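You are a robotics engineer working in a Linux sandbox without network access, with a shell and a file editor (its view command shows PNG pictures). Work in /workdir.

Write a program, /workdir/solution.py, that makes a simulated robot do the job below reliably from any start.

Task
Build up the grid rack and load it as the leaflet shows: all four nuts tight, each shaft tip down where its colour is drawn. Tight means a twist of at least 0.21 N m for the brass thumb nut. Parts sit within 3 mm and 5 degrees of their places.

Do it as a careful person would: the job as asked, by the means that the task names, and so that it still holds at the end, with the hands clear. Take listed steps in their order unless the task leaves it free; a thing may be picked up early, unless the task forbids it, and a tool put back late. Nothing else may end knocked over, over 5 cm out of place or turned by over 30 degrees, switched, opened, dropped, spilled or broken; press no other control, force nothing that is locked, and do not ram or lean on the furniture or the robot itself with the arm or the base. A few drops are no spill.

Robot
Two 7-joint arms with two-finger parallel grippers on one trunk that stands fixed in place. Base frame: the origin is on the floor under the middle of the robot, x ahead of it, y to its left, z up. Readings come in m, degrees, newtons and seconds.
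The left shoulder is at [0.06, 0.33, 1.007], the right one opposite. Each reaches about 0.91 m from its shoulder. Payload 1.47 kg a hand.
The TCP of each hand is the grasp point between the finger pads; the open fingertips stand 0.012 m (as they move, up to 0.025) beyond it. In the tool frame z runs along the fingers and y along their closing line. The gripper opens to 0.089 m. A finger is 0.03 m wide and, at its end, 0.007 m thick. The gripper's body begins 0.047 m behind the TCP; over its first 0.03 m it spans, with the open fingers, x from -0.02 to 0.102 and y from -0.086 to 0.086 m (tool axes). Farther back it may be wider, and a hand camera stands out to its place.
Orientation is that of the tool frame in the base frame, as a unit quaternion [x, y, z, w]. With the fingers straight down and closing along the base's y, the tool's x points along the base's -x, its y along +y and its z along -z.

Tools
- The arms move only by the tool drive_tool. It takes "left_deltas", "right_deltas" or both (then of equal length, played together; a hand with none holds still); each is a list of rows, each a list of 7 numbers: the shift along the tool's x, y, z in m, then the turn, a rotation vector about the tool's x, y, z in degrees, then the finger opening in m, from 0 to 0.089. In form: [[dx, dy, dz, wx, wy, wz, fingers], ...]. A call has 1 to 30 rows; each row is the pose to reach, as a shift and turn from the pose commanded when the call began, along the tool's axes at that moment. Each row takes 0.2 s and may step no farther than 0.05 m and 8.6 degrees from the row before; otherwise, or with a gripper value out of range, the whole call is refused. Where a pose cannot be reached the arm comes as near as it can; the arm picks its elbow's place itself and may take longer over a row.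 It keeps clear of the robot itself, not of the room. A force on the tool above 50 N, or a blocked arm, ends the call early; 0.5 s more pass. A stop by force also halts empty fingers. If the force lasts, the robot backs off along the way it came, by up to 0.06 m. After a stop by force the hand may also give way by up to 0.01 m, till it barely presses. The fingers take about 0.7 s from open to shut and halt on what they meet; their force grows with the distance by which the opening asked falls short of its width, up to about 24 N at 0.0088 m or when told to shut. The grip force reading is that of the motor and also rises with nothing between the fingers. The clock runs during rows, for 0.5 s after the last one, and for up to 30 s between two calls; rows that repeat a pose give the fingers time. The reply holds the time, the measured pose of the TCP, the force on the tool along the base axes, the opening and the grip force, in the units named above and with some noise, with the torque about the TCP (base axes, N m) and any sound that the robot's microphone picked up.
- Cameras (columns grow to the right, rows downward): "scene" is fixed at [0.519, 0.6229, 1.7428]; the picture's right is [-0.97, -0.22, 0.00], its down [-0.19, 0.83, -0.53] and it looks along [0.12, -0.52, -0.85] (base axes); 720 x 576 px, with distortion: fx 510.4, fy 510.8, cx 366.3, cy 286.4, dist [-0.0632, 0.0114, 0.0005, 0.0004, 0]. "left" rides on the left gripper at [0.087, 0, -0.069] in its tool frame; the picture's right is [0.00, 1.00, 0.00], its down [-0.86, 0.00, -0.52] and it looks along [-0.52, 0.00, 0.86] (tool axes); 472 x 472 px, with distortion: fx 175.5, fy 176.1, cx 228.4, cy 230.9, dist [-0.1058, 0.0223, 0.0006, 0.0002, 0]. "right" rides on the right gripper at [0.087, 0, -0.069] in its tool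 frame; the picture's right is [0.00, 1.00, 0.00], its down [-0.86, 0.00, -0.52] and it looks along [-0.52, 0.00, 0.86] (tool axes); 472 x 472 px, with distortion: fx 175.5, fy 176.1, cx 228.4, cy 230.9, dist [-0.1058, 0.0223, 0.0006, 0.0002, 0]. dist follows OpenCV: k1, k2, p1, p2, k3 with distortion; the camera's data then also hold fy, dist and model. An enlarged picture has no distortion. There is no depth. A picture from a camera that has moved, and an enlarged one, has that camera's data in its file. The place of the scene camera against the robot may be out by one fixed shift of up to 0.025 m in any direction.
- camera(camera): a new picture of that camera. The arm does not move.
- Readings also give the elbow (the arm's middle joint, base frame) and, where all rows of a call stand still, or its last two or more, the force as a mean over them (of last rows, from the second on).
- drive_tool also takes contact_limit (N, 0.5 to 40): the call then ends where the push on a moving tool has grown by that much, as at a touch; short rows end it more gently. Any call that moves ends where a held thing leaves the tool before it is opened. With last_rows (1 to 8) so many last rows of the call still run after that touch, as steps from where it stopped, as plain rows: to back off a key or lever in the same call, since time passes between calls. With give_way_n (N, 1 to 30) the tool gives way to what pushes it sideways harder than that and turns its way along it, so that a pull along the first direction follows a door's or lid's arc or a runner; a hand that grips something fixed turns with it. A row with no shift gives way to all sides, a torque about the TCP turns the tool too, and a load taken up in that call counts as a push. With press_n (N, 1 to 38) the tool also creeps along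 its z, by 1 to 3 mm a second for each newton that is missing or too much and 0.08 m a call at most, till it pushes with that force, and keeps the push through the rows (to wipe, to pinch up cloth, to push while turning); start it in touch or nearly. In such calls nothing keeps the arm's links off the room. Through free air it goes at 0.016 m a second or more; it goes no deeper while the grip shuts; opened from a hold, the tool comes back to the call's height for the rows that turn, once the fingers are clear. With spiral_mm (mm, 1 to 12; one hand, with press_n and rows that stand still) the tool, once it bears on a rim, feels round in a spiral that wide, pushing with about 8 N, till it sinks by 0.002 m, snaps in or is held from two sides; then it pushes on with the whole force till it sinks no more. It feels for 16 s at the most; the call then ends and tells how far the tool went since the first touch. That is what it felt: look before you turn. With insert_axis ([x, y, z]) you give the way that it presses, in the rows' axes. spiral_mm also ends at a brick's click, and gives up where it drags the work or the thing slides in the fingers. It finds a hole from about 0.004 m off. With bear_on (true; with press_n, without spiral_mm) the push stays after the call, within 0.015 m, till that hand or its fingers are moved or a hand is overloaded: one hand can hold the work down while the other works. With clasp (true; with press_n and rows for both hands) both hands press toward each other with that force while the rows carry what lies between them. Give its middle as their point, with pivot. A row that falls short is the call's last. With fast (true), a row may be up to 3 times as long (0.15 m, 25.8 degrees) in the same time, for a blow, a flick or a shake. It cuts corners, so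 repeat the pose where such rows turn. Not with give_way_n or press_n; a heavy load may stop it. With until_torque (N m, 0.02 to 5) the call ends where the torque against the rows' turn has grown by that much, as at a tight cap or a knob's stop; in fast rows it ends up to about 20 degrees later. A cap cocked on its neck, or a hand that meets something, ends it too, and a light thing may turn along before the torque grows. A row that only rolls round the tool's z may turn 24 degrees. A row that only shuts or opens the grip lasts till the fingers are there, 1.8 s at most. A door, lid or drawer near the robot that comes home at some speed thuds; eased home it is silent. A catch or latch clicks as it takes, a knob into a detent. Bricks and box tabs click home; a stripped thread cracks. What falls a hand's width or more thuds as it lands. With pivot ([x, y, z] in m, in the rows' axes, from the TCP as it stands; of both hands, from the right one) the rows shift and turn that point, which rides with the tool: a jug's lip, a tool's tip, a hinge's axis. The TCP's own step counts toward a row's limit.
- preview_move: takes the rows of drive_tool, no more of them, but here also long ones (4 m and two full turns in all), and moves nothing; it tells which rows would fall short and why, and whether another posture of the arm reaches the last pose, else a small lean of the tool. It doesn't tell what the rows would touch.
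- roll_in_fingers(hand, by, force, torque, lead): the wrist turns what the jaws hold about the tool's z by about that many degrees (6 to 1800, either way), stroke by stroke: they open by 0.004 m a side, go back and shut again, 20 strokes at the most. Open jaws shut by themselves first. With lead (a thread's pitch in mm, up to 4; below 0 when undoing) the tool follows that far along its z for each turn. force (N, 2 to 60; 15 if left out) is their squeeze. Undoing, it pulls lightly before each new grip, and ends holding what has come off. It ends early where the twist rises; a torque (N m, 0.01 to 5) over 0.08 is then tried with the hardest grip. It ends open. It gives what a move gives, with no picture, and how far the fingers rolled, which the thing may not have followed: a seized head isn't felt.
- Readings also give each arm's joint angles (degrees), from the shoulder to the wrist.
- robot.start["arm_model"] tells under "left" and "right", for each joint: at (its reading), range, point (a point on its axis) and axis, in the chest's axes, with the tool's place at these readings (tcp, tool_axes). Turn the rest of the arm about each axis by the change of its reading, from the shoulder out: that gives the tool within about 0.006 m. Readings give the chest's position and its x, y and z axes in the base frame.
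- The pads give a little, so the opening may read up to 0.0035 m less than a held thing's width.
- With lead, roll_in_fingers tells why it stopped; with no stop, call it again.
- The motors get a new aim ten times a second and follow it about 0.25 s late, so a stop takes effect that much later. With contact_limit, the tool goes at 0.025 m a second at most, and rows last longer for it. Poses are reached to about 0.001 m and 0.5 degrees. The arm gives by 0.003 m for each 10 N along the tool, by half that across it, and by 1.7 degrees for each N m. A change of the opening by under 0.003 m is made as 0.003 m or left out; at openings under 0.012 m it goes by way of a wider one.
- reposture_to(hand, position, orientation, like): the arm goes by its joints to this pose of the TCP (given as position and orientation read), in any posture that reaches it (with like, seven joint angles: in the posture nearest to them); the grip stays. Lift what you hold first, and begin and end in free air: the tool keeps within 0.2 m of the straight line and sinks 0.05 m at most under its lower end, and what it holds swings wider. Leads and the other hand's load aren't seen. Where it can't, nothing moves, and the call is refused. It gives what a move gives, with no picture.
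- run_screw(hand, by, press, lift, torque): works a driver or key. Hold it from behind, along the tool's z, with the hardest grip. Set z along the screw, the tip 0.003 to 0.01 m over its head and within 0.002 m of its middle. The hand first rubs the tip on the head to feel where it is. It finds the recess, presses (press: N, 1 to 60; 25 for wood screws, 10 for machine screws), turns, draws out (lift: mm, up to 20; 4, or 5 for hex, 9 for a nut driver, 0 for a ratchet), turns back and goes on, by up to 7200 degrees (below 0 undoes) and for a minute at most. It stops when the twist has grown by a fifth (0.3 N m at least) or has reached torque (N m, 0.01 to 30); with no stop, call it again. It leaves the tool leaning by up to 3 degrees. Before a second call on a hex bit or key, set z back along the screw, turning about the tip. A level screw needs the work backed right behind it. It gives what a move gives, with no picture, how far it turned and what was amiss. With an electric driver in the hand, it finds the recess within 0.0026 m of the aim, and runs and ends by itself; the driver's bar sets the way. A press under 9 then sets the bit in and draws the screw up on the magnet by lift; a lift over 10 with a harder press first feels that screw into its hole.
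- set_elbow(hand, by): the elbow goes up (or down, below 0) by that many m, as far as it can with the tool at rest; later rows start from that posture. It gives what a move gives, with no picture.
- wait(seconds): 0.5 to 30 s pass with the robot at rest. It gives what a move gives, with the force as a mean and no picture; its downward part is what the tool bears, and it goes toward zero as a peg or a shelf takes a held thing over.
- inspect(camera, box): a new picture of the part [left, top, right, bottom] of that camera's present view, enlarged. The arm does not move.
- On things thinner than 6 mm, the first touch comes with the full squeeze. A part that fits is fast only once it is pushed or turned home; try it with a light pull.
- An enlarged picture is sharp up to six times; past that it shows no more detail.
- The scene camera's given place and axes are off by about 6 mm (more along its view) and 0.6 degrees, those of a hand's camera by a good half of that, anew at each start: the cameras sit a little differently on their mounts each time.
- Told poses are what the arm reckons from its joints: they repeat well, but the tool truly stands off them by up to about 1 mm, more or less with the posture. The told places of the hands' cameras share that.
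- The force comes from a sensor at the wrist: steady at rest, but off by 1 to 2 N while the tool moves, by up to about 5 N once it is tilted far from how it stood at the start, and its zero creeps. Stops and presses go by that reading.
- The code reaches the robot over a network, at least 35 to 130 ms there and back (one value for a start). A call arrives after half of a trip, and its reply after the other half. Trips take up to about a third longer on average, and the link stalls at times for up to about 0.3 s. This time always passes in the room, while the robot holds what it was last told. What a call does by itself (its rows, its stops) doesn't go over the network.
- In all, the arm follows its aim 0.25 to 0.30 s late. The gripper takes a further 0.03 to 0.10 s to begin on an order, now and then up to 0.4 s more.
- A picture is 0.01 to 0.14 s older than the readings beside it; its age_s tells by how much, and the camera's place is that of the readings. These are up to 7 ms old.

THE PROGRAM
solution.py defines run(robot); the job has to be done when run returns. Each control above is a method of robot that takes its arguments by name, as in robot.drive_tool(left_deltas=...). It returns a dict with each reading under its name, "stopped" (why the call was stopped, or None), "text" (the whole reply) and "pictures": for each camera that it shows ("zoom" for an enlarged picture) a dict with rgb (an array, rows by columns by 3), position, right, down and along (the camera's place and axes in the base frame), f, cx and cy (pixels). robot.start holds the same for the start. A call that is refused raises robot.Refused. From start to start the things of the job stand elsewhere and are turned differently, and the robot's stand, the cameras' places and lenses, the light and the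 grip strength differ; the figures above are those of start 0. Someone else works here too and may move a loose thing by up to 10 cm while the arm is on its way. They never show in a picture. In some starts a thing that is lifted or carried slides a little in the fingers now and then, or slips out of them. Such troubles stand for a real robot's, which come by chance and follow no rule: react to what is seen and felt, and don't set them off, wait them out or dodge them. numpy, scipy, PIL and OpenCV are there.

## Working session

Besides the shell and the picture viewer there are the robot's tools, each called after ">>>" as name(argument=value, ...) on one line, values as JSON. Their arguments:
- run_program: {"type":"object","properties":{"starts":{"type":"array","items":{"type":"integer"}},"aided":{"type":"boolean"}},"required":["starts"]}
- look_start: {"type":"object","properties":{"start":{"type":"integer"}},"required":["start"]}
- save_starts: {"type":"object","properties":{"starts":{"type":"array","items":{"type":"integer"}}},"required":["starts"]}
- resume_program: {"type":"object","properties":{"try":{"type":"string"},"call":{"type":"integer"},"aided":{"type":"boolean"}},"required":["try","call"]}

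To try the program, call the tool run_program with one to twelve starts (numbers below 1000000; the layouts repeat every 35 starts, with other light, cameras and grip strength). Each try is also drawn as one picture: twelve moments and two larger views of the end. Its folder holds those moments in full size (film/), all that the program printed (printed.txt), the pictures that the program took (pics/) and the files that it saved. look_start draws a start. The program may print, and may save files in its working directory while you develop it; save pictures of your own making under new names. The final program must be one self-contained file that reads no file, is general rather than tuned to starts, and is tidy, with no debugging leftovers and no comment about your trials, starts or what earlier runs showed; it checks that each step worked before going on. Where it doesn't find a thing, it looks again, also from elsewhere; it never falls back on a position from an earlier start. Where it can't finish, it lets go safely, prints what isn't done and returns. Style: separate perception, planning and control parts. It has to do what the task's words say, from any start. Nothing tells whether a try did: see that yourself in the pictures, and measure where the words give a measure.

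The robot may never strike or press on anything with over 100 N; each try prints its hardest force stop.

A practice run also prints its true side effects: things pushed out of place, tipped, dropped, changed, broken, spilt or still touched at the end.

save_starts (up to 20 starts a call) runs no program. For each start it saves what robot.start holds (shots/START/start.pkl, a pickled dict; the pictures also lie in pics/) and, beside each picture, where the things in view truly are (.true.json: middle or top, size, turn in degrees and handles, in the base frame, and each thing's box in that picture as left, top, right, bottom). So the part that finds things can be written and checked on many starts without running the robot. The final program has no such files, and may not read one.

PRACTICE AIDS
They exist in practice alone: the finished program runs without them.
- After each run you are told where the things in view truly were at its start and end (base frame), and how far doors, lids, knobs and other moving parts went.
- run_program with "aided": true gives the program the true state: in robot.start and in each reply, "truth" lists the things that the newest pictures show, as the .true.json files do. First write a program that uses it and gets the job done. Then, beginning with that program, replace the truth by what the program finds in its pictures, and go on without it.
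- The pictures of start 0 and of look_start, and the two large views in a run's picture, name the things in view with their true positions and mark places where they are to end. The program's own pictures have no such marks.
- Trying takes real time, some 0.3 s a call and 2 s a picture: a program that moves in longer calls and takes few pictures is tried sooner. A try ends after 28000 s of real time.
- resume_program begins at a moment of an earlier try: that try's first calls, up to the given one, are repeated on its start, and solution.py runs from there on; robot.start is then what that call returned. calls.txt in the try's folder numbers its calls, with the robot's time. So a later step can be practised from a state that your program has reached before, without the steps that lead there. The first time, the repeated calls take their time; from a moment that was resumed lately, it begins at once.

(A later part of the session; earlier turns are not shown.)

```bash
cd /workdir; cat src/a_head.py src/b_see.py
```

```text
"""Builds the grid rack and loads it as the leaflet shows.

The file has four parts: perception (pictures to places), planning (places to
tool poses and arm postures), control (poses to robot calls) and the job.
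Lengths are in metres, angles in degrees, forces in newtons.
"""
import contextlib
import copy
import functools
import itertools
from collections import namedtuple
from dataclasses import dataclass

import cv2
import numpy as np
from scipy.ndimage import maximum_filter1d
from scipy.optimize import least_squares
from scipy.sparse import csr_matrix
from scipy.sparse.csgraph import dijkstra
from scipy.spatial import cKDTree
from scipy.spatial.transform import Rotation

# ---------------------------------------------------------------------------
# Sizes of the parts. The rack's frame has its origin in the middle of the
# lower plate's top face, x toward the back row and y to the left.
# ---------------------------------------------------------------------------
PLATE_HALF = (0.090, 0.135)
PLATE_THICKNESS = 0.003
PLATE_STAND_HEIGHT = 0.022
CELLS = [(i * 0.0413, j * 0.0792) for i in (1, -1) for j in (-1, 0, 1)]
CORNERS = [(i * 0.074, j * 0.119) for i in (1, -1) for j in (-1, 1)]
SQUARE_HALF = 0.0143
CELL_RADIUS = 0.0223
CORNER_HOLE_RADIUS = 0.0052
NEST_HALF = (0.100, 0.165)
NEST_DEPTH = 0.037
TABLE_DEPTH = 0.040
TABLE_FRONT = -0.22
STUD_RADIUS = 0.004
STUD_TOP_RADIUS = 0.0032
STUD_HEIGHT = 0.126
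SPACER_RADIUS = 0.0113
SPACER_MOUTH_RADIUS = 0.0055
SPACER_BORE_RADIUS = 0.0045
SPACER_LENGTH = 0.106
SPACER_STAND_HEIGHT = 0.006
DECK_HEIGHT = SPACER_LENGTH + PLATE_THICKNESS
NUT_RADIUS = 0.014
NUT_BORE_RADIUS = 0.0049
NUT_DISC = 0.0085
NUT_BOSS_RADIUS = 0.0075
NUT_HEIGHT = 0.015
SHAFT_LENGTH = 0.180
HEAD_RADIUS = 0.022
HEAD_LENGTH = 0.049
BODY_RADIUS = 0.016
# A part's frame has its origin in the middle of its top face and z pointing out of it.
# A round stretch is given by two depths under that face and a radius.
SHAFT_CAP = (0.0, 0.0073, 0.0222)
SHAFT_WAIST = (0.010, 0.025, 0.0196)
SHAFT_BAND = (0.028, 0.039, 0.0222)
SHAFT_BODY = (0.060, 0.095, 0.0158)
SHAFT_TIP = (0.154, 0.180, 0.007)
# The leaflet's board leans back; its view from above is drawn to scale.
LEAFLET_SLANT = 60.0
LEAFLET_HALF = (0.152, 0.212)
LEAFLET_MIDDLE_FROM_MAP = (0.087, 0.151)
MAP_HEIGHT = 0.060
MAP_SCALE = 0.277

# The hand, in the tool frame.
FINGER_HALF_WIDTH = 0.015
FINGER_THICKNESS = 0.007
FULL_OPENING = 0.089
CAMERA_IN_TOOL = np.array([0.087, 0.0, -0.069])

SIDES = ("left", "right")
UP = np.array([0.0, 0.0, 1.0])

Pose = namedtuple("Pose", "p R")
Kind = namedtuple("Kind", "name colour length stretches")

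PLATE = Kind("grid plate", "steel", PLATE_THICKNESS, ())
SPACER = Kind("spacer", "steel", SPACER_LENGTH, ((0.0, SPACER_LENGTH, SPACER_RADIUS),))
NUT = Kind("nut", "brass", NUT_HEIGHT, ((0.0, NUT_DISC, NUT_RADIUS), (NUT_DISC, NUT_HEIGHT, NUT_BOSS_RADIUS)))
SHAFTS = {colour: Kind(f"{colour} shaft", colour, SHAFT_LENGTH,
                       ((0.0, 0.060, HEAD_RADIUS), SHAFT_BODY, (0.095, 0.154, 0.013), SHAFT_TIP))
          for colour in ("red", "blue")}


@dataclass(eq=False)
class Part:
    kind: Kind
    pose: Pose

    @property
    def middle(self):
        return at(self.pose, 0, 0, -self.kind.length / 2)

    @property
    def lean(self):
        return np.degrees(np.arccos(np.clip(self.pose.R[2, 2], -1, 1)))

    def reversed(self):
        """The same part with its other end taken for the top."""
        return Part(self.kind, pointing(at(self.pose, 0, 0, -self.kind.length), -self.pose.R[:, 2]))


class Failure(Exception):
    """A step could not be done."""


def unit(vector):
    vector = np.asarray(vector, float)
    return vector / np.linalg.norm(vector)


def rotation(axis, degrees):
    return Rotation.from_rotvec(unit(axis) * np.radians(degrees)).as_matrix()


def heading(vector):
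    return np.degrees(np.arctan2(vector[1], vector[0]))


def level(yaw):
    """The level unit vector with this heading."""
    return np.array([np.cos(np.radians(yaw)), np.sin(np.radians(yaw)), 0.0])


def wrapped(degrees, period=360.0):
    return (degrees + period / 2) % period - period / 2


def angle_between(first, second):
    return np.degrees(Rotation.from_matrix(first.T @ second).magnitude())


def upright(position, yaw):
    return Pose(np.asarray(position, float), rotation(UP, yaw))


def pointing(position, axis):
    """The frame with this z axis and a level y axis."""
    lean = np.degrees(np.arctan2(np.hypot(axis[0], axis[1]), axis[2]))
    return Pose(np.asarray(position, float), rotation(UP, heading(axis)) @ rotation([0, 1, 0], lean))


def at(frame, x, y, z=0.0):
    """A point of a frame, in base coordinates."""
    return frame.p + frame.R @ np.array([x, y, z])


def shifted(pose, shift):
    return Pose(pose.p + shift, pose.R)


def turned(pose, centre, axis, degrees):
    turn = rotation(axis, degrees)
    return Pose(centre + turn @ (pose.p - centre), turn @ pose.R)


def nudged(pose, change):
    """A pose after a shift and a rotation vector (radians) in its own axes."""
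    return Pose(pose.p + pose.R @ change[:3], pose.R @ cv2.Rodrigues(np.array(change[3:6], float))[0])


def compose(first, second):
    return Pose(first.p + second.p @ first.R.T, first.R @ second.R)


def inverse(pose):
    return Pose(-pose.R.T @ pose.p, pose.R.T)


def stacked(poses):
    """Many poses as one, for the functions that work on many at once."""
    return Pose(np.array([pose.p for pose in poses]), np.array([pose.R for pose in poses]))


def among(many, index):
    return Pose(many.p[index], many.R[index])


def blend(start, end, share):
    turn = Rotation.from_matrix(start.R.T @ end.R).as_rotvec()
    return Pose(start.p + (end.p - start.p) * share, start.R @ Rotation.from_rotvec(turn * share).as_matrix())


def between(start, end, step, angle):
    """Poses that lead from start to end in even steps, without the start."""
    count = max(1, np.linalg.norm(end.p - start.p) / step, angle_between(start.R, end.R) / angle)
    return [blend(start, end, share) for share in np.linspace(0, 1, int(np.ceil(count)) + 1)[1:]]


def along(poses, step, angle):
    """The way through the poses in even steps, without the first pose."""
    return [pose for a, b in zip(poses, poses[1:]) for pose in between(a, b, step, angle)]


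def nearest_on(way, pose):
    """The pose on a way that lies nearest to the given one."""
    vectors = np.array([[*each.p, *0.1 * each.R.ravel()] for each in (*way, pose)])
    spans, offsets = np.diff(vectors[:-1], axis=0), vectors[-1] - vectors[:-2]
    shares = np.clip((spans * offsets).sum(1) / ((spans ** 2).sum(1) + 1e-12), 0, 1)
    k = np.linalg.norm(offsets - spans * shares[:, None], axis=1).argmin()
    return blend(way[k], way[k + 1], shares[k])


# ---------------------------------------------------------------------------
# Perception
# ---------------------------------------------------------------------------
# Hue, its spread, the least and the most saturation, and the least brightness.
COLOURS = {"red": (355, 16, 0.5, 1, 0.13), "blue": (222, 20, 0.45, 1, 0.13), "orange": (23, 10, 0.55, 1, 0.13),
           "brass": (48, 13, 0.33, 1, 0.13), "steel": (0, 180, 0, 0.17, 0.3)}


def colour_mask(rgb, name):
    hue, spread, least, most, brightness = COLOURS[name]
    h, s, v = cv2.split(cv2.cvtColor(np.nan_to_num(rgb).astype(np.float32) / 255, cv2.COLOR_RGB2HSV))
    return (np.abs(wrapped(h - hue)) <= spread) & (s >= least) & (s <= most) & (v > brightness)


class View:
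    """A picture with its camera's place and colour cast corrected, and the spheres that block its sight."""

    def __init__(self, picture, mount=np.zeros(6), cast=1.0, blockers=None):
        self.rgb = (picture["rgb"] / cast).astype(np.float32)
        axes = np.array([picture["right"], picture["down"], picture["along"]], float).T
        self.told = Pose(np.array(picture["position"], float), Rotation.from_matrix(axes).as_matrix())
        self.focal = np.array([picture["f"], picture.get("fy", picture["f"])], float)
        self.centre = np.array([picture["cx"], picture["cy"]], float) - 0.5
        self.lens = np.array(picture.get("dist", np.zeros(5)), float)
        self.size = np.array(self.rgb.shape[1::-1])
        self.blockers = blockers
        self.pose = nudged(self.told, mount)

    def project(self, points):
        local = (points - self.pose.p) @ self.pose.R
        depth = np.maximum(local[..., 2], 1e-3)
        x, y = local[..., 0] / depth, local[..., 1] / depth
        k1, k2, p1, p2, k3 = self.lens
        r2 = np.minimum(x * x + y * y, 6.0)
        radial = 1 + r2 * (k1 + r2 * (k2 + r2 * k3))
        return np.stack([x * radial + 2 * p1 * x * y + p2 * (r2 + 2 * x * x),
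                         y * radial + 2 * p2 * x * y + p1 * (r2 + 2 * y * y)], -1) * self.focal + self.centre

    def rays(self, pixels):
        flat = cv2.undistortPoints(((pixels - self.centre) / self.focal)[:, None], np.eye(3), self.lens)[:, 0]
        return np.column_stack([flat, np.ones(len(flat))]) @ self.pose.R.T

    def at_height(self, pixels, height):
        """Where the pixels' lines of sight meet level planes."""
        rays = self.rays(pixels)
        return self.pose.p + rays * ((height - self.pose.p[2]) / np.minimum(rays[:, 2], -1e-3))[:, None]

    def scale(self, points):
        """Pixels to the metre at these points."""
        return self.focal[0] / np.maximum((points - self.pose.p) @ self.pose.R[:, 2], 1e-3)

    def shows(self, points):
        pixels = self.project(points)
        inside = ((pixels > 2) & (pixels < self.size - 3)).all(-1)
        sight, centres = points - self.pose.p, self.blockers[:, :3] - self.pose.p
        share = np.clip(sight @ centres.T / (sight ** 2).sum(1, keepdims=True), 0, 1)
        miss = np.linalg.norm(share[:, :, None] * sight[:, None] - centres, axis=2)
        return inside & (miss > self.blockers[:, 3]).all(1)

    def sample(self, pixels):
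        pixels = pixels.astype(np.float32)
        return cv2.remap(self.rgb, pixels[..., 0], pixels[..., 1], cv2.INTER_LINEAR, borderValue=(np.nan,) * 3)

    def only(self, colour):
        """The same view with nothing in it but one colour."""
        view = copy.copy(self)
        view.rgb = cv2.GaussianBlur(np.dstack([colour_mask(self.rgb, colour)] * 3) * np.float32(255), (0, 0), 0.8)
        return view

    def within(self, frame):
        """The same view in the coordinates of another frame."""
        view = copy.copy(self)
        view.pose = compose(inverse(frame), self.pose)
        return view

    def colours(self, points):
        return self.sample(self.project(points)[None])

    def share_of(self, colour, points):
        """Which part of the points that the view shows has this colour."""
        shown = self.shows(points)
        return colour_mask(self.colours(points), colour)[0][shown].sum() / max(1, shown.sum())

    def from_above(self, centre, half, step):
        """The level plane round centre, redrawn with x down the rows, and each cell's point."""
        x, y = (np.arange(-round(h / step), round(h / step) + 1) * step for h in half)
        points = centre + np.stack(np.meshgrid(x, y, [0.0], indexing="ij"), -1)[:, :, 0]
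        return self.sample(self.project(points)), points


# An outline is an array of rows: a point of an edge, and the direction along that edge.
def ring(radius, centre=(0.0, 0.0), z=0.0, count=36):
    turn = np.arange(count) * 2 * np.pi / count
    outward = np.column_stack([np.cos(turn), np.sin(turn), np.zeros(count)])
    return np.hstack([outward * radius + [*centre, z], np.cross(UP, outward)])


def rectangle(half, centre=(0.0, 0.0), counts=(6, 6)):
    rows = []
    for sign in (-1, 1):
        rows += [[x * half[0], sign * half[1], 0, -sign, 0, 0] for x in np.linspace(-0.8, 0.8, counts[0])]
        rows += [[sign * half[0], y * half[1], 0, 0, sign, 0] for y in np.linspace(-0.8, 0.8, counts[1])]
    return np.array(rows) + [*centre, 0, 0, 0, 0]


def hole(outline):
    return outline * [1, 1, 1, -1, -1, -1]


RACK_OUTLINE = np.vstack([rectangle(PLATE_HALF, counts=(20, 20))]
                         + [hole(rectangle([SQUARE_HALF] * 2, cell)) for cell in CELLS])
PLATE_OUTLINE = np.vstack([rectangle(PLATE_HALF, counts=(24, 24))] + [hole(ring(CELL_RADIUS, cell)) for cell in CELLS]
                          + [hole(ring(CORNER_HOLE_RADIUS, corner, count=16)) for corner in CORNERS])
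STUD_OUTLINE = ring(STUD_TOP_RADIUS)
BORE_OUTLINE = ring(SPACER_BORE_RADIUS)
SPACER_OUTLINE = np.vstack([ring(SPACER_RADIUS - 0.0003), ring(SPACER_MOUTH_RADIUS)])
NUT_OUTLINE = np.vstack([ring(NUT_RADIUS - 0.0002), ring(NUT_BORE_RADIUS, count=24)])
CAP_OUTLINE = ring(HEAD_RADIUS, z=-0.003, count=60)
LYING_SPACER_OUTLINE = rectangle((SPACER_LENGTH / 2, SPACER_RADIUS), counts=(24, 6))
NEST_POINTS = rectangle(np.array(NEST_HALF) - 0.004, counts=(12, 12))[:, :3] - UP * NEST_DEPTH


def placed(pose, points):
    return pose.p + points[:, :3] @ pose.R.T


def edge_field(image):
    """Each cell's edge direction with its angle doubled; strong edges have length one."""
    dx, dy = (np.nan_to_num(cv2.Sobel(image, cv2.CV_32F, *order)) / 8 for order in ((0, 1), (1, 0)))
    xx, yy, xy = (cv2.GaussianBlur(part.sum(2), (0, 0), 0.7) for part in (dx * dx, dy * dy, dx * dy))
    return np.dstack([xx - yy, 2 * xy]) / (xx + yy + 40)[..., None]


def matches(view, outline, centre, half, step, rises=(0.0,), yaws=(0.0,), least=0.3):
    """Upright poses near centre at which the view shows the outline, as (score, pose), best first."""
    reach = int(np.linalg.norm(outline[:, :2], axis=1).max() / step) + 2
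    templates = []
    for yaw in yaws:
        cells = np.round(placed(upright([0, 0, 0], yaw), outline)[:, :2] / step).astype(int) + reach
        doubled = 2 * (np.arctan2(outline[:, 4], outline[:, 3]) + np.radians(yaw + 90))
        template = np.zeros((2 * reach + 1, 2 * reach + 1, 2), np.float32)
        np.add.at(template, tuple(cells.T), np.column_stack([np.cos(doubled), np.sin(doubled)]) / len(outline))
        templates.append(template)
    found = []
    for rise in rises:
        image, points = view.from_above(centre + UP * rise, np.array(half) + reach * step, step)
        field = edge_field(image)
        scores = np.array([cv2.matchTemplate(field, template, cv2.TM_CCORR) for template in templates])
        best = scores.max(0)
        peaks = (best > least) & (best == cv2.dilate(best, np.ones((reach, reach), np.uint8)))
        found += [(best[i, j], upright(points[i + reach, j + reach], yaws[scores[:, i, j].argmax()]))
                  for i, j in zip(*np.nonzero(peaks))]
    return sorted(found, key=lambda match: -match[0])


Edges = namedtuple("Edges", "view points pixels normals sought")


def find_edges(view, outline, pose, reach):
    """The strongest edge within reach across each point of the outline that the view shows."""
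    outline = outline[view.shows(placed(pose, outline))]
    if not len(outline):
        return Edges(view, outline[:, :3], np.zeros((0, 2)), np.zeros((0, 2)), 0)
< truncated lines 373-506 >
...))
    return Pose(at(chart, *LEAFLET_MIDDLE_FROM_MAP), chart.R)


def apart(parts):
    """The parts without those that take up the place of an earlier one."""
    def core(part):
        return at(part.pose, 0, 0, -part.kind.stretches[0][1] / 2)

    kept = []
    for part in parts:
        if all(other.kind != part.kind or np.linalg.norm(core(part) - core(other)) > 1.5 * part.kind.stretches[0][2]
               for other in kept):
            kept.append(part)
    return kept


def locate(view, outline, guess, within, rise=0.0):
    """A level, round face that lies within a distance of the guess, or None; rise is its play in height."""
    step = max(np.linalg.norm(outline[:, :2], axis=1).max() / 20, 1 / view.scale(guess))
    rises = np.linspace(-rise, rise, 2 * int(rise / 0.004) + 1) if rise > 0.004 else [0.0]
    found = matches(view, outline, guess, (within, within), step, rises, least=0.4)
    if not found:
        return None
    return fit([view], outline, found[0][1], (within, within, rise, 0, 0, 0), max(2 * step, 0.001))[0].p


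def find_top(view, kind, guess, within, rise=0.0, plugged=False):
    """The middle of an upright part's top face near the guess, or None; plugged if a stud stands out of it."""
    if kind.colour in SHAFTS:
        return locate(view.only(kind.colour), CAP_OUTLINE, guess, within, rise)
    outline = NUT_OUTLINE if kind == NUT else SPACER_OUTLINE
    top = locate(view, outline[:36] if plugged else outline, guess, within, rise)
    if top is None or (kind == NUT and view.share_of("brass", placed(upright(top, 0.0), ring(0.0095))) < 0.5):
        return None
    return top


def plate_outline(view, pose):
    """The grid plate's edges without those whose wall faces the camera and so shows a second edge."""
    toward = (view.pose.p - pose.p) @ pose.R - PLATE_OUTLINE[:, :3]
    return PLATE_OUTLINE[(toward * np.cross(PLATE_OUTLINE[:, 3:], UP)).sum(1) < 0.08 * toward[:, 2]]


def fit_plate(view, guesses):
    """The frame of the grid plate's top face near the first of the guesses that leads to it, or None."""
    best, least = None, 0.35
    for guess in guesses:
        pose, quality = fit([view], plate_outline, guess, (0.015, 0.015, 0.025, 10, 10, 6), 0.008)
        if quality > least:
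            best, least = pose, quality
        if quality > 0.55:
            break
    return best


def find_plate(view, centre, half, rises, slopes=((0, 0),)):
    """The frame of the grid plate's top face, in planes that slope by these angles about x and y."""
    for about_x, about_y in slopes:
        plane = Pose(centre, rotation([1, 0, 0], about_x) @ rotation([0, 1, 0], about_y))
        found = matches(view.within(plane), PLATE_OUTLINE, np.zeros(3), half, 0.004, rises, np.arange(-90, 90, 4))
        pose = fit_plate(view, [compose(plane, pose) for _, pose in found[:2]])
        if pose is not None:
            return pose
    return None


def find_spacers(view, centre, half):
    """The spacers that stand near centre, with their tops at its height."""
    spacers = []
    for _, pose in matches(view, SPACER_OUTLINE, centre, half, 0.001, least=0.6)[:12]:
        pose, _ = fit([view], SPACER_OUTLINE, pose, (0.005, 0.005, 0, 0, 0, 0), 0.002)
        face, bore = (np.median(view.colours(placed(pose, ring(radius)))[0], axis=0) for radius in (0.0083, 0.0035))
        if face.min() > 0.7 * face.max() and face.min() > 1.5 * bore.max():
            spacers.append(Part(SPACER, pose))
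    return apart(spacers)


def find_nuts(view, floor):
    """The nuts that lie flat at the height floor."""
    nuts = []
    for patch in blobs(colour_mask(view.rgb, "brass"), 12):
        spots = view.at_height(patch, floor + NUT_HEIGHT)
        if 0.015 < np.ptp(spots, axis=0).max() < 0.09:
            for _, pose in matches(view, NUT_OUTLINE, spots.mean(0), np.ptp(spots, axis=0)[:2] / 2, 0.001)[:3]:
                pose, quality = fit([view], NUT_OUTLINE, pose, (0.01, 0.01, 0, 0, 0, 0), 0.005)
                if quality > 0.5 and view.share_of("brass", placed(pose, ring(0.0095))) > 0.6:
                    nuts.append(Part(NUT, pose))
    return apart(nuts)


def sideways(view, pose):
    """In a round part's frame: the camera's place, and unit vectors square to the axis toward it and aside."""
    eye = (view.pose.p - pose.p) @ pose.R
    toward = unit(eye * [1, 1, 0] + [1e-9, 0, 0])
    return eye, toward, np.array([-toward[1], toward[0], 0.0])


def flanks(sight, radius, depths):
    """The two straight borders of a round stretch."""
    eye, toward, aside = sight
    near = min(0.9, radius / (eye @ toward + 1e-9))
    points = radius * (toward * near + np.outer([-1, 1], aside) * np.sqrt(1 - near ** 2))
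    points = (points - np.multiply.outer(depths, [UP, UP])).reshape(-1, 3)
    return np.hstack([points, np.tile(UP, (len(points), 1))])


def arc(sight, radius, depth, span=1.0, count=15):
    """The part of a rim that lies on the camera's side, or with a radius below zero on the far side."""
    _, toward, aside = sight
    turn = np.linspace(-span, span, count)[:, None]
    return np.hstack([(toward * np.cos(turn) + aside * np.sin(turn)) * radius - UP * depth,
                      aside * np.cos(turn) - toward * np.sin(turn)])


def head_outline(view, pose):
    """The borders of the colour on a shaft's cap and band."""
    sight = eye, toward, _ = sideways(view, pose)
    radius = SHAFT_BAND[2]
    rows = [flanks(sight, radius, (0.003, 0.005)), arc(sight, radius, SHAFT_CAP[1])]
    if eye[2] > 0.6 * eye @ toward:
        rows.append(arc(sight, -radius, 0.003, 1.3))
    if abs(eye[2]) < 2 * eye @ toward:
        rows += [flanks(sight, radius, np.linspace(*SHAFT_BAND[:2], 7)[1:-1]),
                 arc(sight, radius, SHAFT_BAND[0]), arc(sight, radius, SHAFT_BAND[1])]
    return np.vstack(rows)


def bush_outline(kind):
    """The outline of a spacer or a nut, as a function of view and pose."""
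    _, length, radius = kind.stretches[0]
    top = NUT_OUTLINE if kind == NUT else SPACER_OUTLINE
    bottom = top - [0, 0, kind.length, 0, 0, 0]
    if kind == NUT:
        bottom = np.vstack([ring(radius, z=-length), ring(NUT_BOSS_RADIUS, z=-kind.length, count=24), bottom[36:]])

    def outline(view, pose):
        sight = eye, toward, _ = sideways(view, pose)
        level_with = eye[2] + np.array([0.0, length])
        rows = [arc(sight, radius, depth, 1.4) for depth, facing in zip((0.0, length), level_with * [1, -1])
                if -3 * eye @ toward < facing <= 0.2 * eye @ toward]
        rows += [face for face, facing in zip((top, bottom), level_with * [1, -1]) if facing > 0.2 * eye @ toward]
        if abs(level_with.mean()) < 3 * eye @ toward:
            rows.append(flanks(sight, radius, np.linspace(0, length, int(length / 0.003) + 3)[1:-1]))
        return np.vstack(rows)

    return outline


def traced(views, kind):
    """The views as a round part is best traced in them, and its outline there."""
    if kind.colour in SHAFTS:
        return [view.only(kind.colour) for view in views], head_outline
    return views, bush_outline(kind)


def likeness(view, part):
    """How well the colours in the view suit a round part, up to one."""
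    sight = sideways(view, part.pose)

    def share(colour, top, bottom, radius):
        points = np.vstack([arc(sight, radius, depth, 0.9, 5) for depth in np.linspace(top, bottom, 7)[1:-1]])
        return colour_mask(view.colours(placed(part.pose, points)), colour).mean()

    if part.kind.colour not in SHAFTS:
        return share(part.kind.colour, *part.kind.stretches[0][:2], 0.6 * part.kind.stretches[0][2])
    band, cap, waist, body = (share(part.kind.colour, *stretch) for stretch in (SHAFT_BAND, SHAFT_CAP, SHAFT_WAIST, SHAFT_BODY))
    return 0.4 * band + 0.3 * cap + 0.15 * (share("steel", *SHAFT_BODY) + share("steel", *SHAFT_TIP)) - waist - body


def refit(view, part):
    """The part where a close view shows it after a small shift, or None."""
    if part.kind == PLATE:
        pose = fit_plate(view, [part.pose])
        return None if pose is None else Part(PLATE, pose)
    if part.lean < 8:
        top = find_top(view, part.kind, part.pose.p, 0.008)
        return None if top is None else Part(part.kind, Pose(top, part.pose.R))
    freedom = (0, 0.01, 0.01, 15, 0, 0) if abs(part.lean - 90) < 45 else (0.008, 0.008, 0, 0, 0, 0)
    pose, quality = fit(*traced([view], part.kind), part.pose, freedom, 0.004)
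    return Part(part.kind, pose) if quality > 0.3 else None


def find_shafts(view, height):
    """The shafts that lie with their axes near this height."""
    found = []
    for kind in SHAFTS.values():
        for patch in blobs(colour_mask(view.rgb, kind.colour), 20):
            spots = view.at_height(patch, height)
            if not 0.03 < np.ptp(spots, axis=0).max() < 0.08:
                continue
            crossing, sight = spots.mean(0), unit(spots.mean(0) - view.pose.p)
            across = heading(np.linalg.svd(spots - crossing, full_matrices=False)[2][0])
            guesses = []
            for axis in [level(across + side + turn) for side in (-90, 90) for turn in range(-30, 31, 10)]:
                parallax = 0.8 * HEAD_RADIUS * (sight @ axis) / np.linalg.norm(np.cross(sight, axis))
                guesses.append(Part(kind, pointing(crossing + axis * (np.mean(SHAFT_BAND[:2]) - parallax), axis)))
            guess = max(guesses, key=lambda shaft: likeness(view, shaft))
            shaft = refit(view, guess) if likeness(view, guess) > 0.3 else None
            if shaft is not None and likeness(view, shaft) > 0.6:
                found.append(shaft)
    return apart(sorted(found, key=lambda shaft: -likeness(view, shaft)))


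# A place in a view where a part may lie: points along the line of sight, and the depths
# under the part's top face at which that line may meet its axis.
Sighting = namedtuple("Sighting", "line depths")


def sightings(view, kind, centre, radius, table):
    """Where a view may show a round part, however it lies."""
    if kind == SPACER:
        floor, half = np.append(centre[:2], table), (radius, radius)
        tops = matches(view, SPACER_OUTLINE, floor, half, 0.001, (0.08, 0.11, 0.145), least=0.5)
        sides = matches(view, LYING_SPACER_OUTLINE, floor, half, 0.002, (0.015, 0.045), np.arange(0, 180, 3), 0.45)
        spots = [(view.project(pose.p), depths) for found, depths in ((tops, (0.0,)), (sides, (SPACER_LENGTH / 2,)))
                 for _, pose in found[:12]]
    else:
        depths = (NUT_HEIGHT / 3,) if kind == NUT else (np.mean(SHAFT_BAND[:2]), np.mean(SHAFT_CAP[:2]))
        patches = sorted(blobs(colour_mask(view.rgb, kind.colour), 20), key=len, reverse=True)
        spots = [(patch.mean(0), depths) for patch in patches
                 if 0.015 < np.ptp(view.at_height(patch, table), axis=0).max() < 0.15]
    heights = table + np.arange(0.003, 0.235, 0.003)
    return [Sighting(view.at_height(np.tile(pixel, (len(heights), 1)), heights), depths) for pixel, depths in spots]


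def directions(count):
    """Unit vectors spread evenly over all sides, with straight up and straight down among them."""
    return [level(137.508 * k) * np.sqrt(1 - z * z) + UP * z for k, z in enumerate(np.linspace(1, -1, count))]


def edge_support(view, centre):
    """A function that tells how well the view's edges follow an outline at a pose, for each of many shifts."""
    shrink = min(1.0, 1 / (0.0011 * view.scale(centre)))
    field = edge_field(cv2.resize(view.rgb, None, fx=shrink, fy=shrink, interpolation=cv2.INTER_AREA))

    def support(outline, pose, shifts):
        points = placed(pose, outline)
        tangents = view.project(points + outline[:, 3:] @ pose.R.T * 1e-4) - view.project(points)
        doubled = -2 * np.arctan2(tangents[:, 1], tangents[:, 0])
        pixels = ((view.project(points + shifts[:, None]) + 0.5) * shrink - 0.5).astype(np.float32)
        edges = cv2.remap(field, pixels[..., 0], pixels[..., 1], cv2.INTER_LINEAR)
        return (edges[..., 0] @ np.cos(doubled) + edges[..., 1] @ np.sin(doubled)) / len(outline)

    return support


def best_fit(views, kind, seeds, freedom):
    """The round part that suits the views best, from scored guesses at its pose; or None."""
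    tinted, outline = traced(views, kind)
    best, least = None, 0.45
    for _, seed in sorted(seeds, key=lambda seed: -seed[0])[:8]:
        pose, quality = fit(tinted, outline, seed, freedom, 0.003)
        part = Part(kind, pointing(pose.p, pose.R[:, 2]))
        if quality > least and max(likeness(view, part) for view in views) > 0.5:
            best, least = part, quality
    return best


def measure(views, kind, sighting, table):
    """The round part, lying in any way, that views from several sides show at a sighting; or None."""
    tinted, outline = traced(views, kind)
    centre = sighting.line[len(sighting.line) // 5]
    supports = [edge_support(view, centre) for view in tinted]
    seeds = []
    for axis, depth in itertools.product(directions(600 if kind == SPACER else 200), sighting.depths):
        pose = pointing(centre + axis * depth, axis)
        score = sum(support(outline(view, pose), pose, sighting.line - centre) for view, support in zip(tinted, supports))
        score[sighting.line[:, 2] + min(axis[2] * depth, axis[2] * (depth - kind.length)) < table - 0.005] = -np.inf
        seeds.append((score.max(), shifted(pose, sighting.line[score.argmax()] - centre)))
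    best = best_fit(views, kind, seeds, (0.008, 0.008, 0.012, 20, 20, 0))
    return best.reversed() if best is not None and kind == SPACER and best.lean > 90 else best


def find_end_on(view, part):
    """An upright part that the view looks down on, with a spacer's lean from the far end of its bore; or None."""
    top, axis = find_top(view, part.kind, part.pose.p, 0.008, 0.012), part.pose.R[:, 2]
    if top is not None and part.kind == SPACER:
        end = locate(view, BORE_OUTLINE, top - axis * SPACER_LENGTH, 0.005)
        axis = None if end is None else unit(top - end)
    return None if top is None or axis is None else Part(part.kind, pointing(top, axis))


def find_held(view, part, tool):
    """A round part that may have slid and swung between the fingers of a tool, or None."""
    (tinted,), outline = traced([view], part.kind)
    support, closing = edge_support(tinted, part.pose.p), tool.R[:, 1]
    across = unit(np.cross(closing, part.pose.R[:, 2]))
    start = Pose(part.pose.p, np.column_stack([across, closing, np.cross(across, closing)]))
    steps = np.arange(-0.018, 0.0181, 0.001)
    slides = np.array(list(itertools.product(steps, (-0.001, 0.0, 0.001), steps))) @ tool.R.T
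    seeds = []
    for swing in range(-45, 46, 3):
        pose = turned(start, tool.p, closing, swing)
        score = support(outline(view, pose), pose, slides)
        seeds.append((score.max(), shifted(pose, slides[score.argmax()])))
    return best_fit([view], part.kind, seeds, (0.006, 0.003, 0.006, 0, 8, 0))
```

```bash
cd /workdir; sed -n 160,300p src/b_see.py
```

```text
    """The strongest edge within reach across each point of the outline that the view shows."""
    outline = outline[view.shows(placed(pose, outline))]
    if not len(outline):
        return Edges(view, outline[:, :3], np.zeros((0, 2)), np.zeros((0, 2)), 0)
    points = placed(pose, outline)
    pixels = view.project(points)
    tangents = view.project(points + outline[:, 3:] @ pose.R.T * 1e-4) - pixels
    normals = tangents[:, ::-1] * [1, -1] / (np.linalg.norm(tangents, axis=1, keepdims=True) + 1e-9)
    span = max(3.0, reach * np.median(view.scale(points)))
    offsets = np.linspace(-span, span, 2 * int(span * 1.5) + 1)
    profiles = view.sample(pixels[:, None] + normals[:, None] * offsets[:, None])
    slopes = cv2.GaussianBlur(profiles[:, 2:] - profiles[:, :-2], (7, 1), 1.2) / (offsets[2] - offsets[0])
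    strength = np.nan_to_num(np.linalg.norm(slopes, axis=2))
    peak = (np.sqrt(strength) * (1 - 0.4 * (offsets[1:-1] / span) ** 2)).argmax(1)
    top = strength[np.arange(len(peak)), peak]
    weight = np.maximum(0, strength - 0.6 * top[:, None]) * (np.abs(np.arange(len(offsets) - 2) - peak[:, None]) < 5)
    shift = weight @ offsets[1:-1] / (weight.sum(1) + 1e-9)
    good = (top > 3.0) & (peak > 0) & (peak < len(offsets) - 3)
    return Edges(view, outline[good, :3], (pixels + normals * shift[:, None])[good], normals[good], len(outline))


def edge_misses(edges, pose):
    """How far, in metres, the outline at this pose lies from the edges."""
    points = placed(pose, edges.points)
    return ((edges.view.project(points) - edges.pixels) * edges.normals).sum(1) / edges.view.scale(points)


def agreement(found, pose):
    """Which part of the points sought lies on an edge."""
    hits = sum((np.abs(edge_misses(edges, pose)) < 0.0003 + 0.7 / edges.view.scale(pose.p)).sum() for edges in found)
    return hits / max(20, sum(edges.sought for edges in found))


def fit(views, outline, guess, freedom, reach):
    """The pose at which the outline best lies on the views' edges, and how well it does.

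    freedom holds how far each of the six coordinates may be off the guess (metres and
    degrees in the thing's own axes). The outline may be a function of view and pose."""
    freedom = np.array([*freedom[:3], *np.radians(freedom[3:])])
    free = np.eye(6)[freedom > 0] * freedom
    change = np.zeros(len(free))
    for span in np.geomspace(reach, 0.0008, 5):
        pose = nudged(guess, change @ free)
        found = [find_edges(view, outline(view, pose) if callable(outline) else outline, pose, span) for view in views]

        def misses(trial):
            moved = nudged(guess, trial @ free)
            return np.concatenate([edge_misses(edges, moved) * 4 / span for edges in found] + [0.3 * trial])

        change = least_squares(misses, change, bounds=(-1, 1), loss="cauchy", xtol=1e-4, ftol=1e-4).x
    pose = nudged(guess, change @ free)
    return pose, agreement(found, pose)


def find_rack(view, centre, half, rise, yaws):
    """The rack's frame: the plate with square holes that has the orange base round it."""
    for _, pose in matches(view, RACK_OUTLINE, centre, half, 0.003, np.arange(-rise, rise + 0.001, 0.02), yaws)[:12]:
        if view.share_of("orange", placed(pose, NEST_POINTS)) > 0.2:
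            pose, quality = fit([view], RACK_OUTLINE, pose, (0.02, 0.02, 0.04, 0, 0, 5), 0.006)
            if quality > 0.5:
                return pose
    return None


def calibrate(views, rack):
    """One camera's mounting error and the rack's frame from views all round the rack."""
    change = np.zeros(10)
    spread = np.array([0.004] * 3 + [0.008] * 3 + [0.05] * 3 + [0.1])

    def apply(trial):
        for view in views:
            view.pose = nudged(view.told, trial[:6] * spread[:6])
        return nudged(rack, np.insert(trial[6:] * spread[6:], 3, [0, 0]))

    for span in (0.012, 0.008, 0.005, 0.003, 0.002, 0.0015):
        pose = apply(change)
        found = [find_edges(view, RACK_OUTLINE, pose, span) for view in views]

        def misses(trial):
            moved = apply(trial)
            return np.concatenate([edge_misses(edges, moved) * 4 / span for edges in found] + [0.5 * trial])

        change = least_squares(misses, change, loss="cauchy", xtol=1e-5, ftol=1e-5).x
    pose = apply(change)
    return change[:6] * spread[:6], pose, agreement(found, pose)


def colour_cast(views, rack):
    """How one camera tints what is grey, from the rack's lower plate."""
    spots = placed(rack, np.array([(x, y, 0.0) for x in (-0.07, 0.0, 0.07) for y in (-0.04, 0.04)]))
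    colours = np.vstack([view.colours(spots)[0] for view in views])
    return np.nanmedian(colours / (colours.mean(1, keepdims=True) + 1), axis=0)


def blobs(mask, least):
    """The pixels, as columns and rows, of each patch of a mask."""
    count, labels, stats, _ = cv2.connectedComponentsWithStats(mask.astype(np.uint8))
    return [np.argwhere(labels == k)[:, ::-1].astype(float) for k in range(1, count) if stats[k, 4] >= least]


def find_map(view):
    """The leaflet's view from above: the colours of its discs and their pixels, in the order of CELLS."""
    discs = [(colour, patch.mean(0), len(patch))
             for colour in SHAFTS for patch in blobs(colour_mask(view.rgb, colour), 5)]
    cells = np.array(CELLS)
    ends = np.array([(x, y * 0.15) for x in (-0.05, 0, 0.05) for y in (-1, 1)])
    gaps = (cells[:, None] + cells[None]).reshape(-1, 2) / 2
    gaps = gaps[np.linalg.norm(gaps[:, None] - cells, axis=2).min(1) > 0.03]
    for _, middle, area in discs:
        group = sorted((disc for disc in discs if 0.5 < disc[2] / area < 2), key=lambda disc: np.linalg.norm(disc[1] - middle))[:6]
        if len(group) < 6:
            continue
        sights = view.rays(np.array([disc[1] for disc in group]))
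        leftward = unit(np.cross(UP, sights.mean(0)))
        flat = (sights / np.linalg.norm(sights, axis=1, keepdims=True)) @ np.array([np.cross(unit(sights.mean(0)), leftward), leftward]).T
        flat -= flat.mean(0)
        lengthwise = np.linalg.svd(flat)[2][0]
        lengthwise *= np.sign(lengthwise[1])
        order = np.argsort(-flat @ [lengthwise[1], -lengthwise[0]]).reshape(2, 3)
        order = np.take_along_axis(order, np.argsort((flat @ lengthwise)[order], axis=1), 1).ravel()
        pixels = np.array([group[k][1] for k in order])
        warp = cv2.findHomography(cells, pixels)[0]
        if warp is None:
            continue
        at_cells, at_ends, at_gaps = (cv2.perspectiveTransform(spots[None], warp) for spots in (cells, ends, gaps))
        if (np.abs(at_cells - pixels).max() < 0.2 * np.sqrt(area) + 0.3
                and colour_mask(view.sample(at_ends), "orange").mean() > 0.6
                and not any(colour_mask(view.sample(at_gaps), colour).any() for colour in SHAFTS)):
            return [group[k][0] for k in order], pixels
    return None


def leaflet_frame(view, pixels, table):
    """The middle of the leaflet's board, with x up its slope and y to the left, from the map's discs."""
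    rises = np.array(CELLS)[:, 0] * MAP_SCALE * np.sin(np.radians(LEAFLET_SLANT))
    discs = view.at_height(pixels, table + MAP_HEIGHT + rises)
    yaw = heading(np.array(CELLS)[:, 1] @ (discs - discs.mean(0))) - 90
    chart = Pose(discs.mean(0), rotation(UP, yaw) @ rotation([0, 1, 0], -LEAFLET_SLANT))
    return Pose(at(chart, *LEAFLET_MIDDLE_FROM_MAP), chart.R)
```

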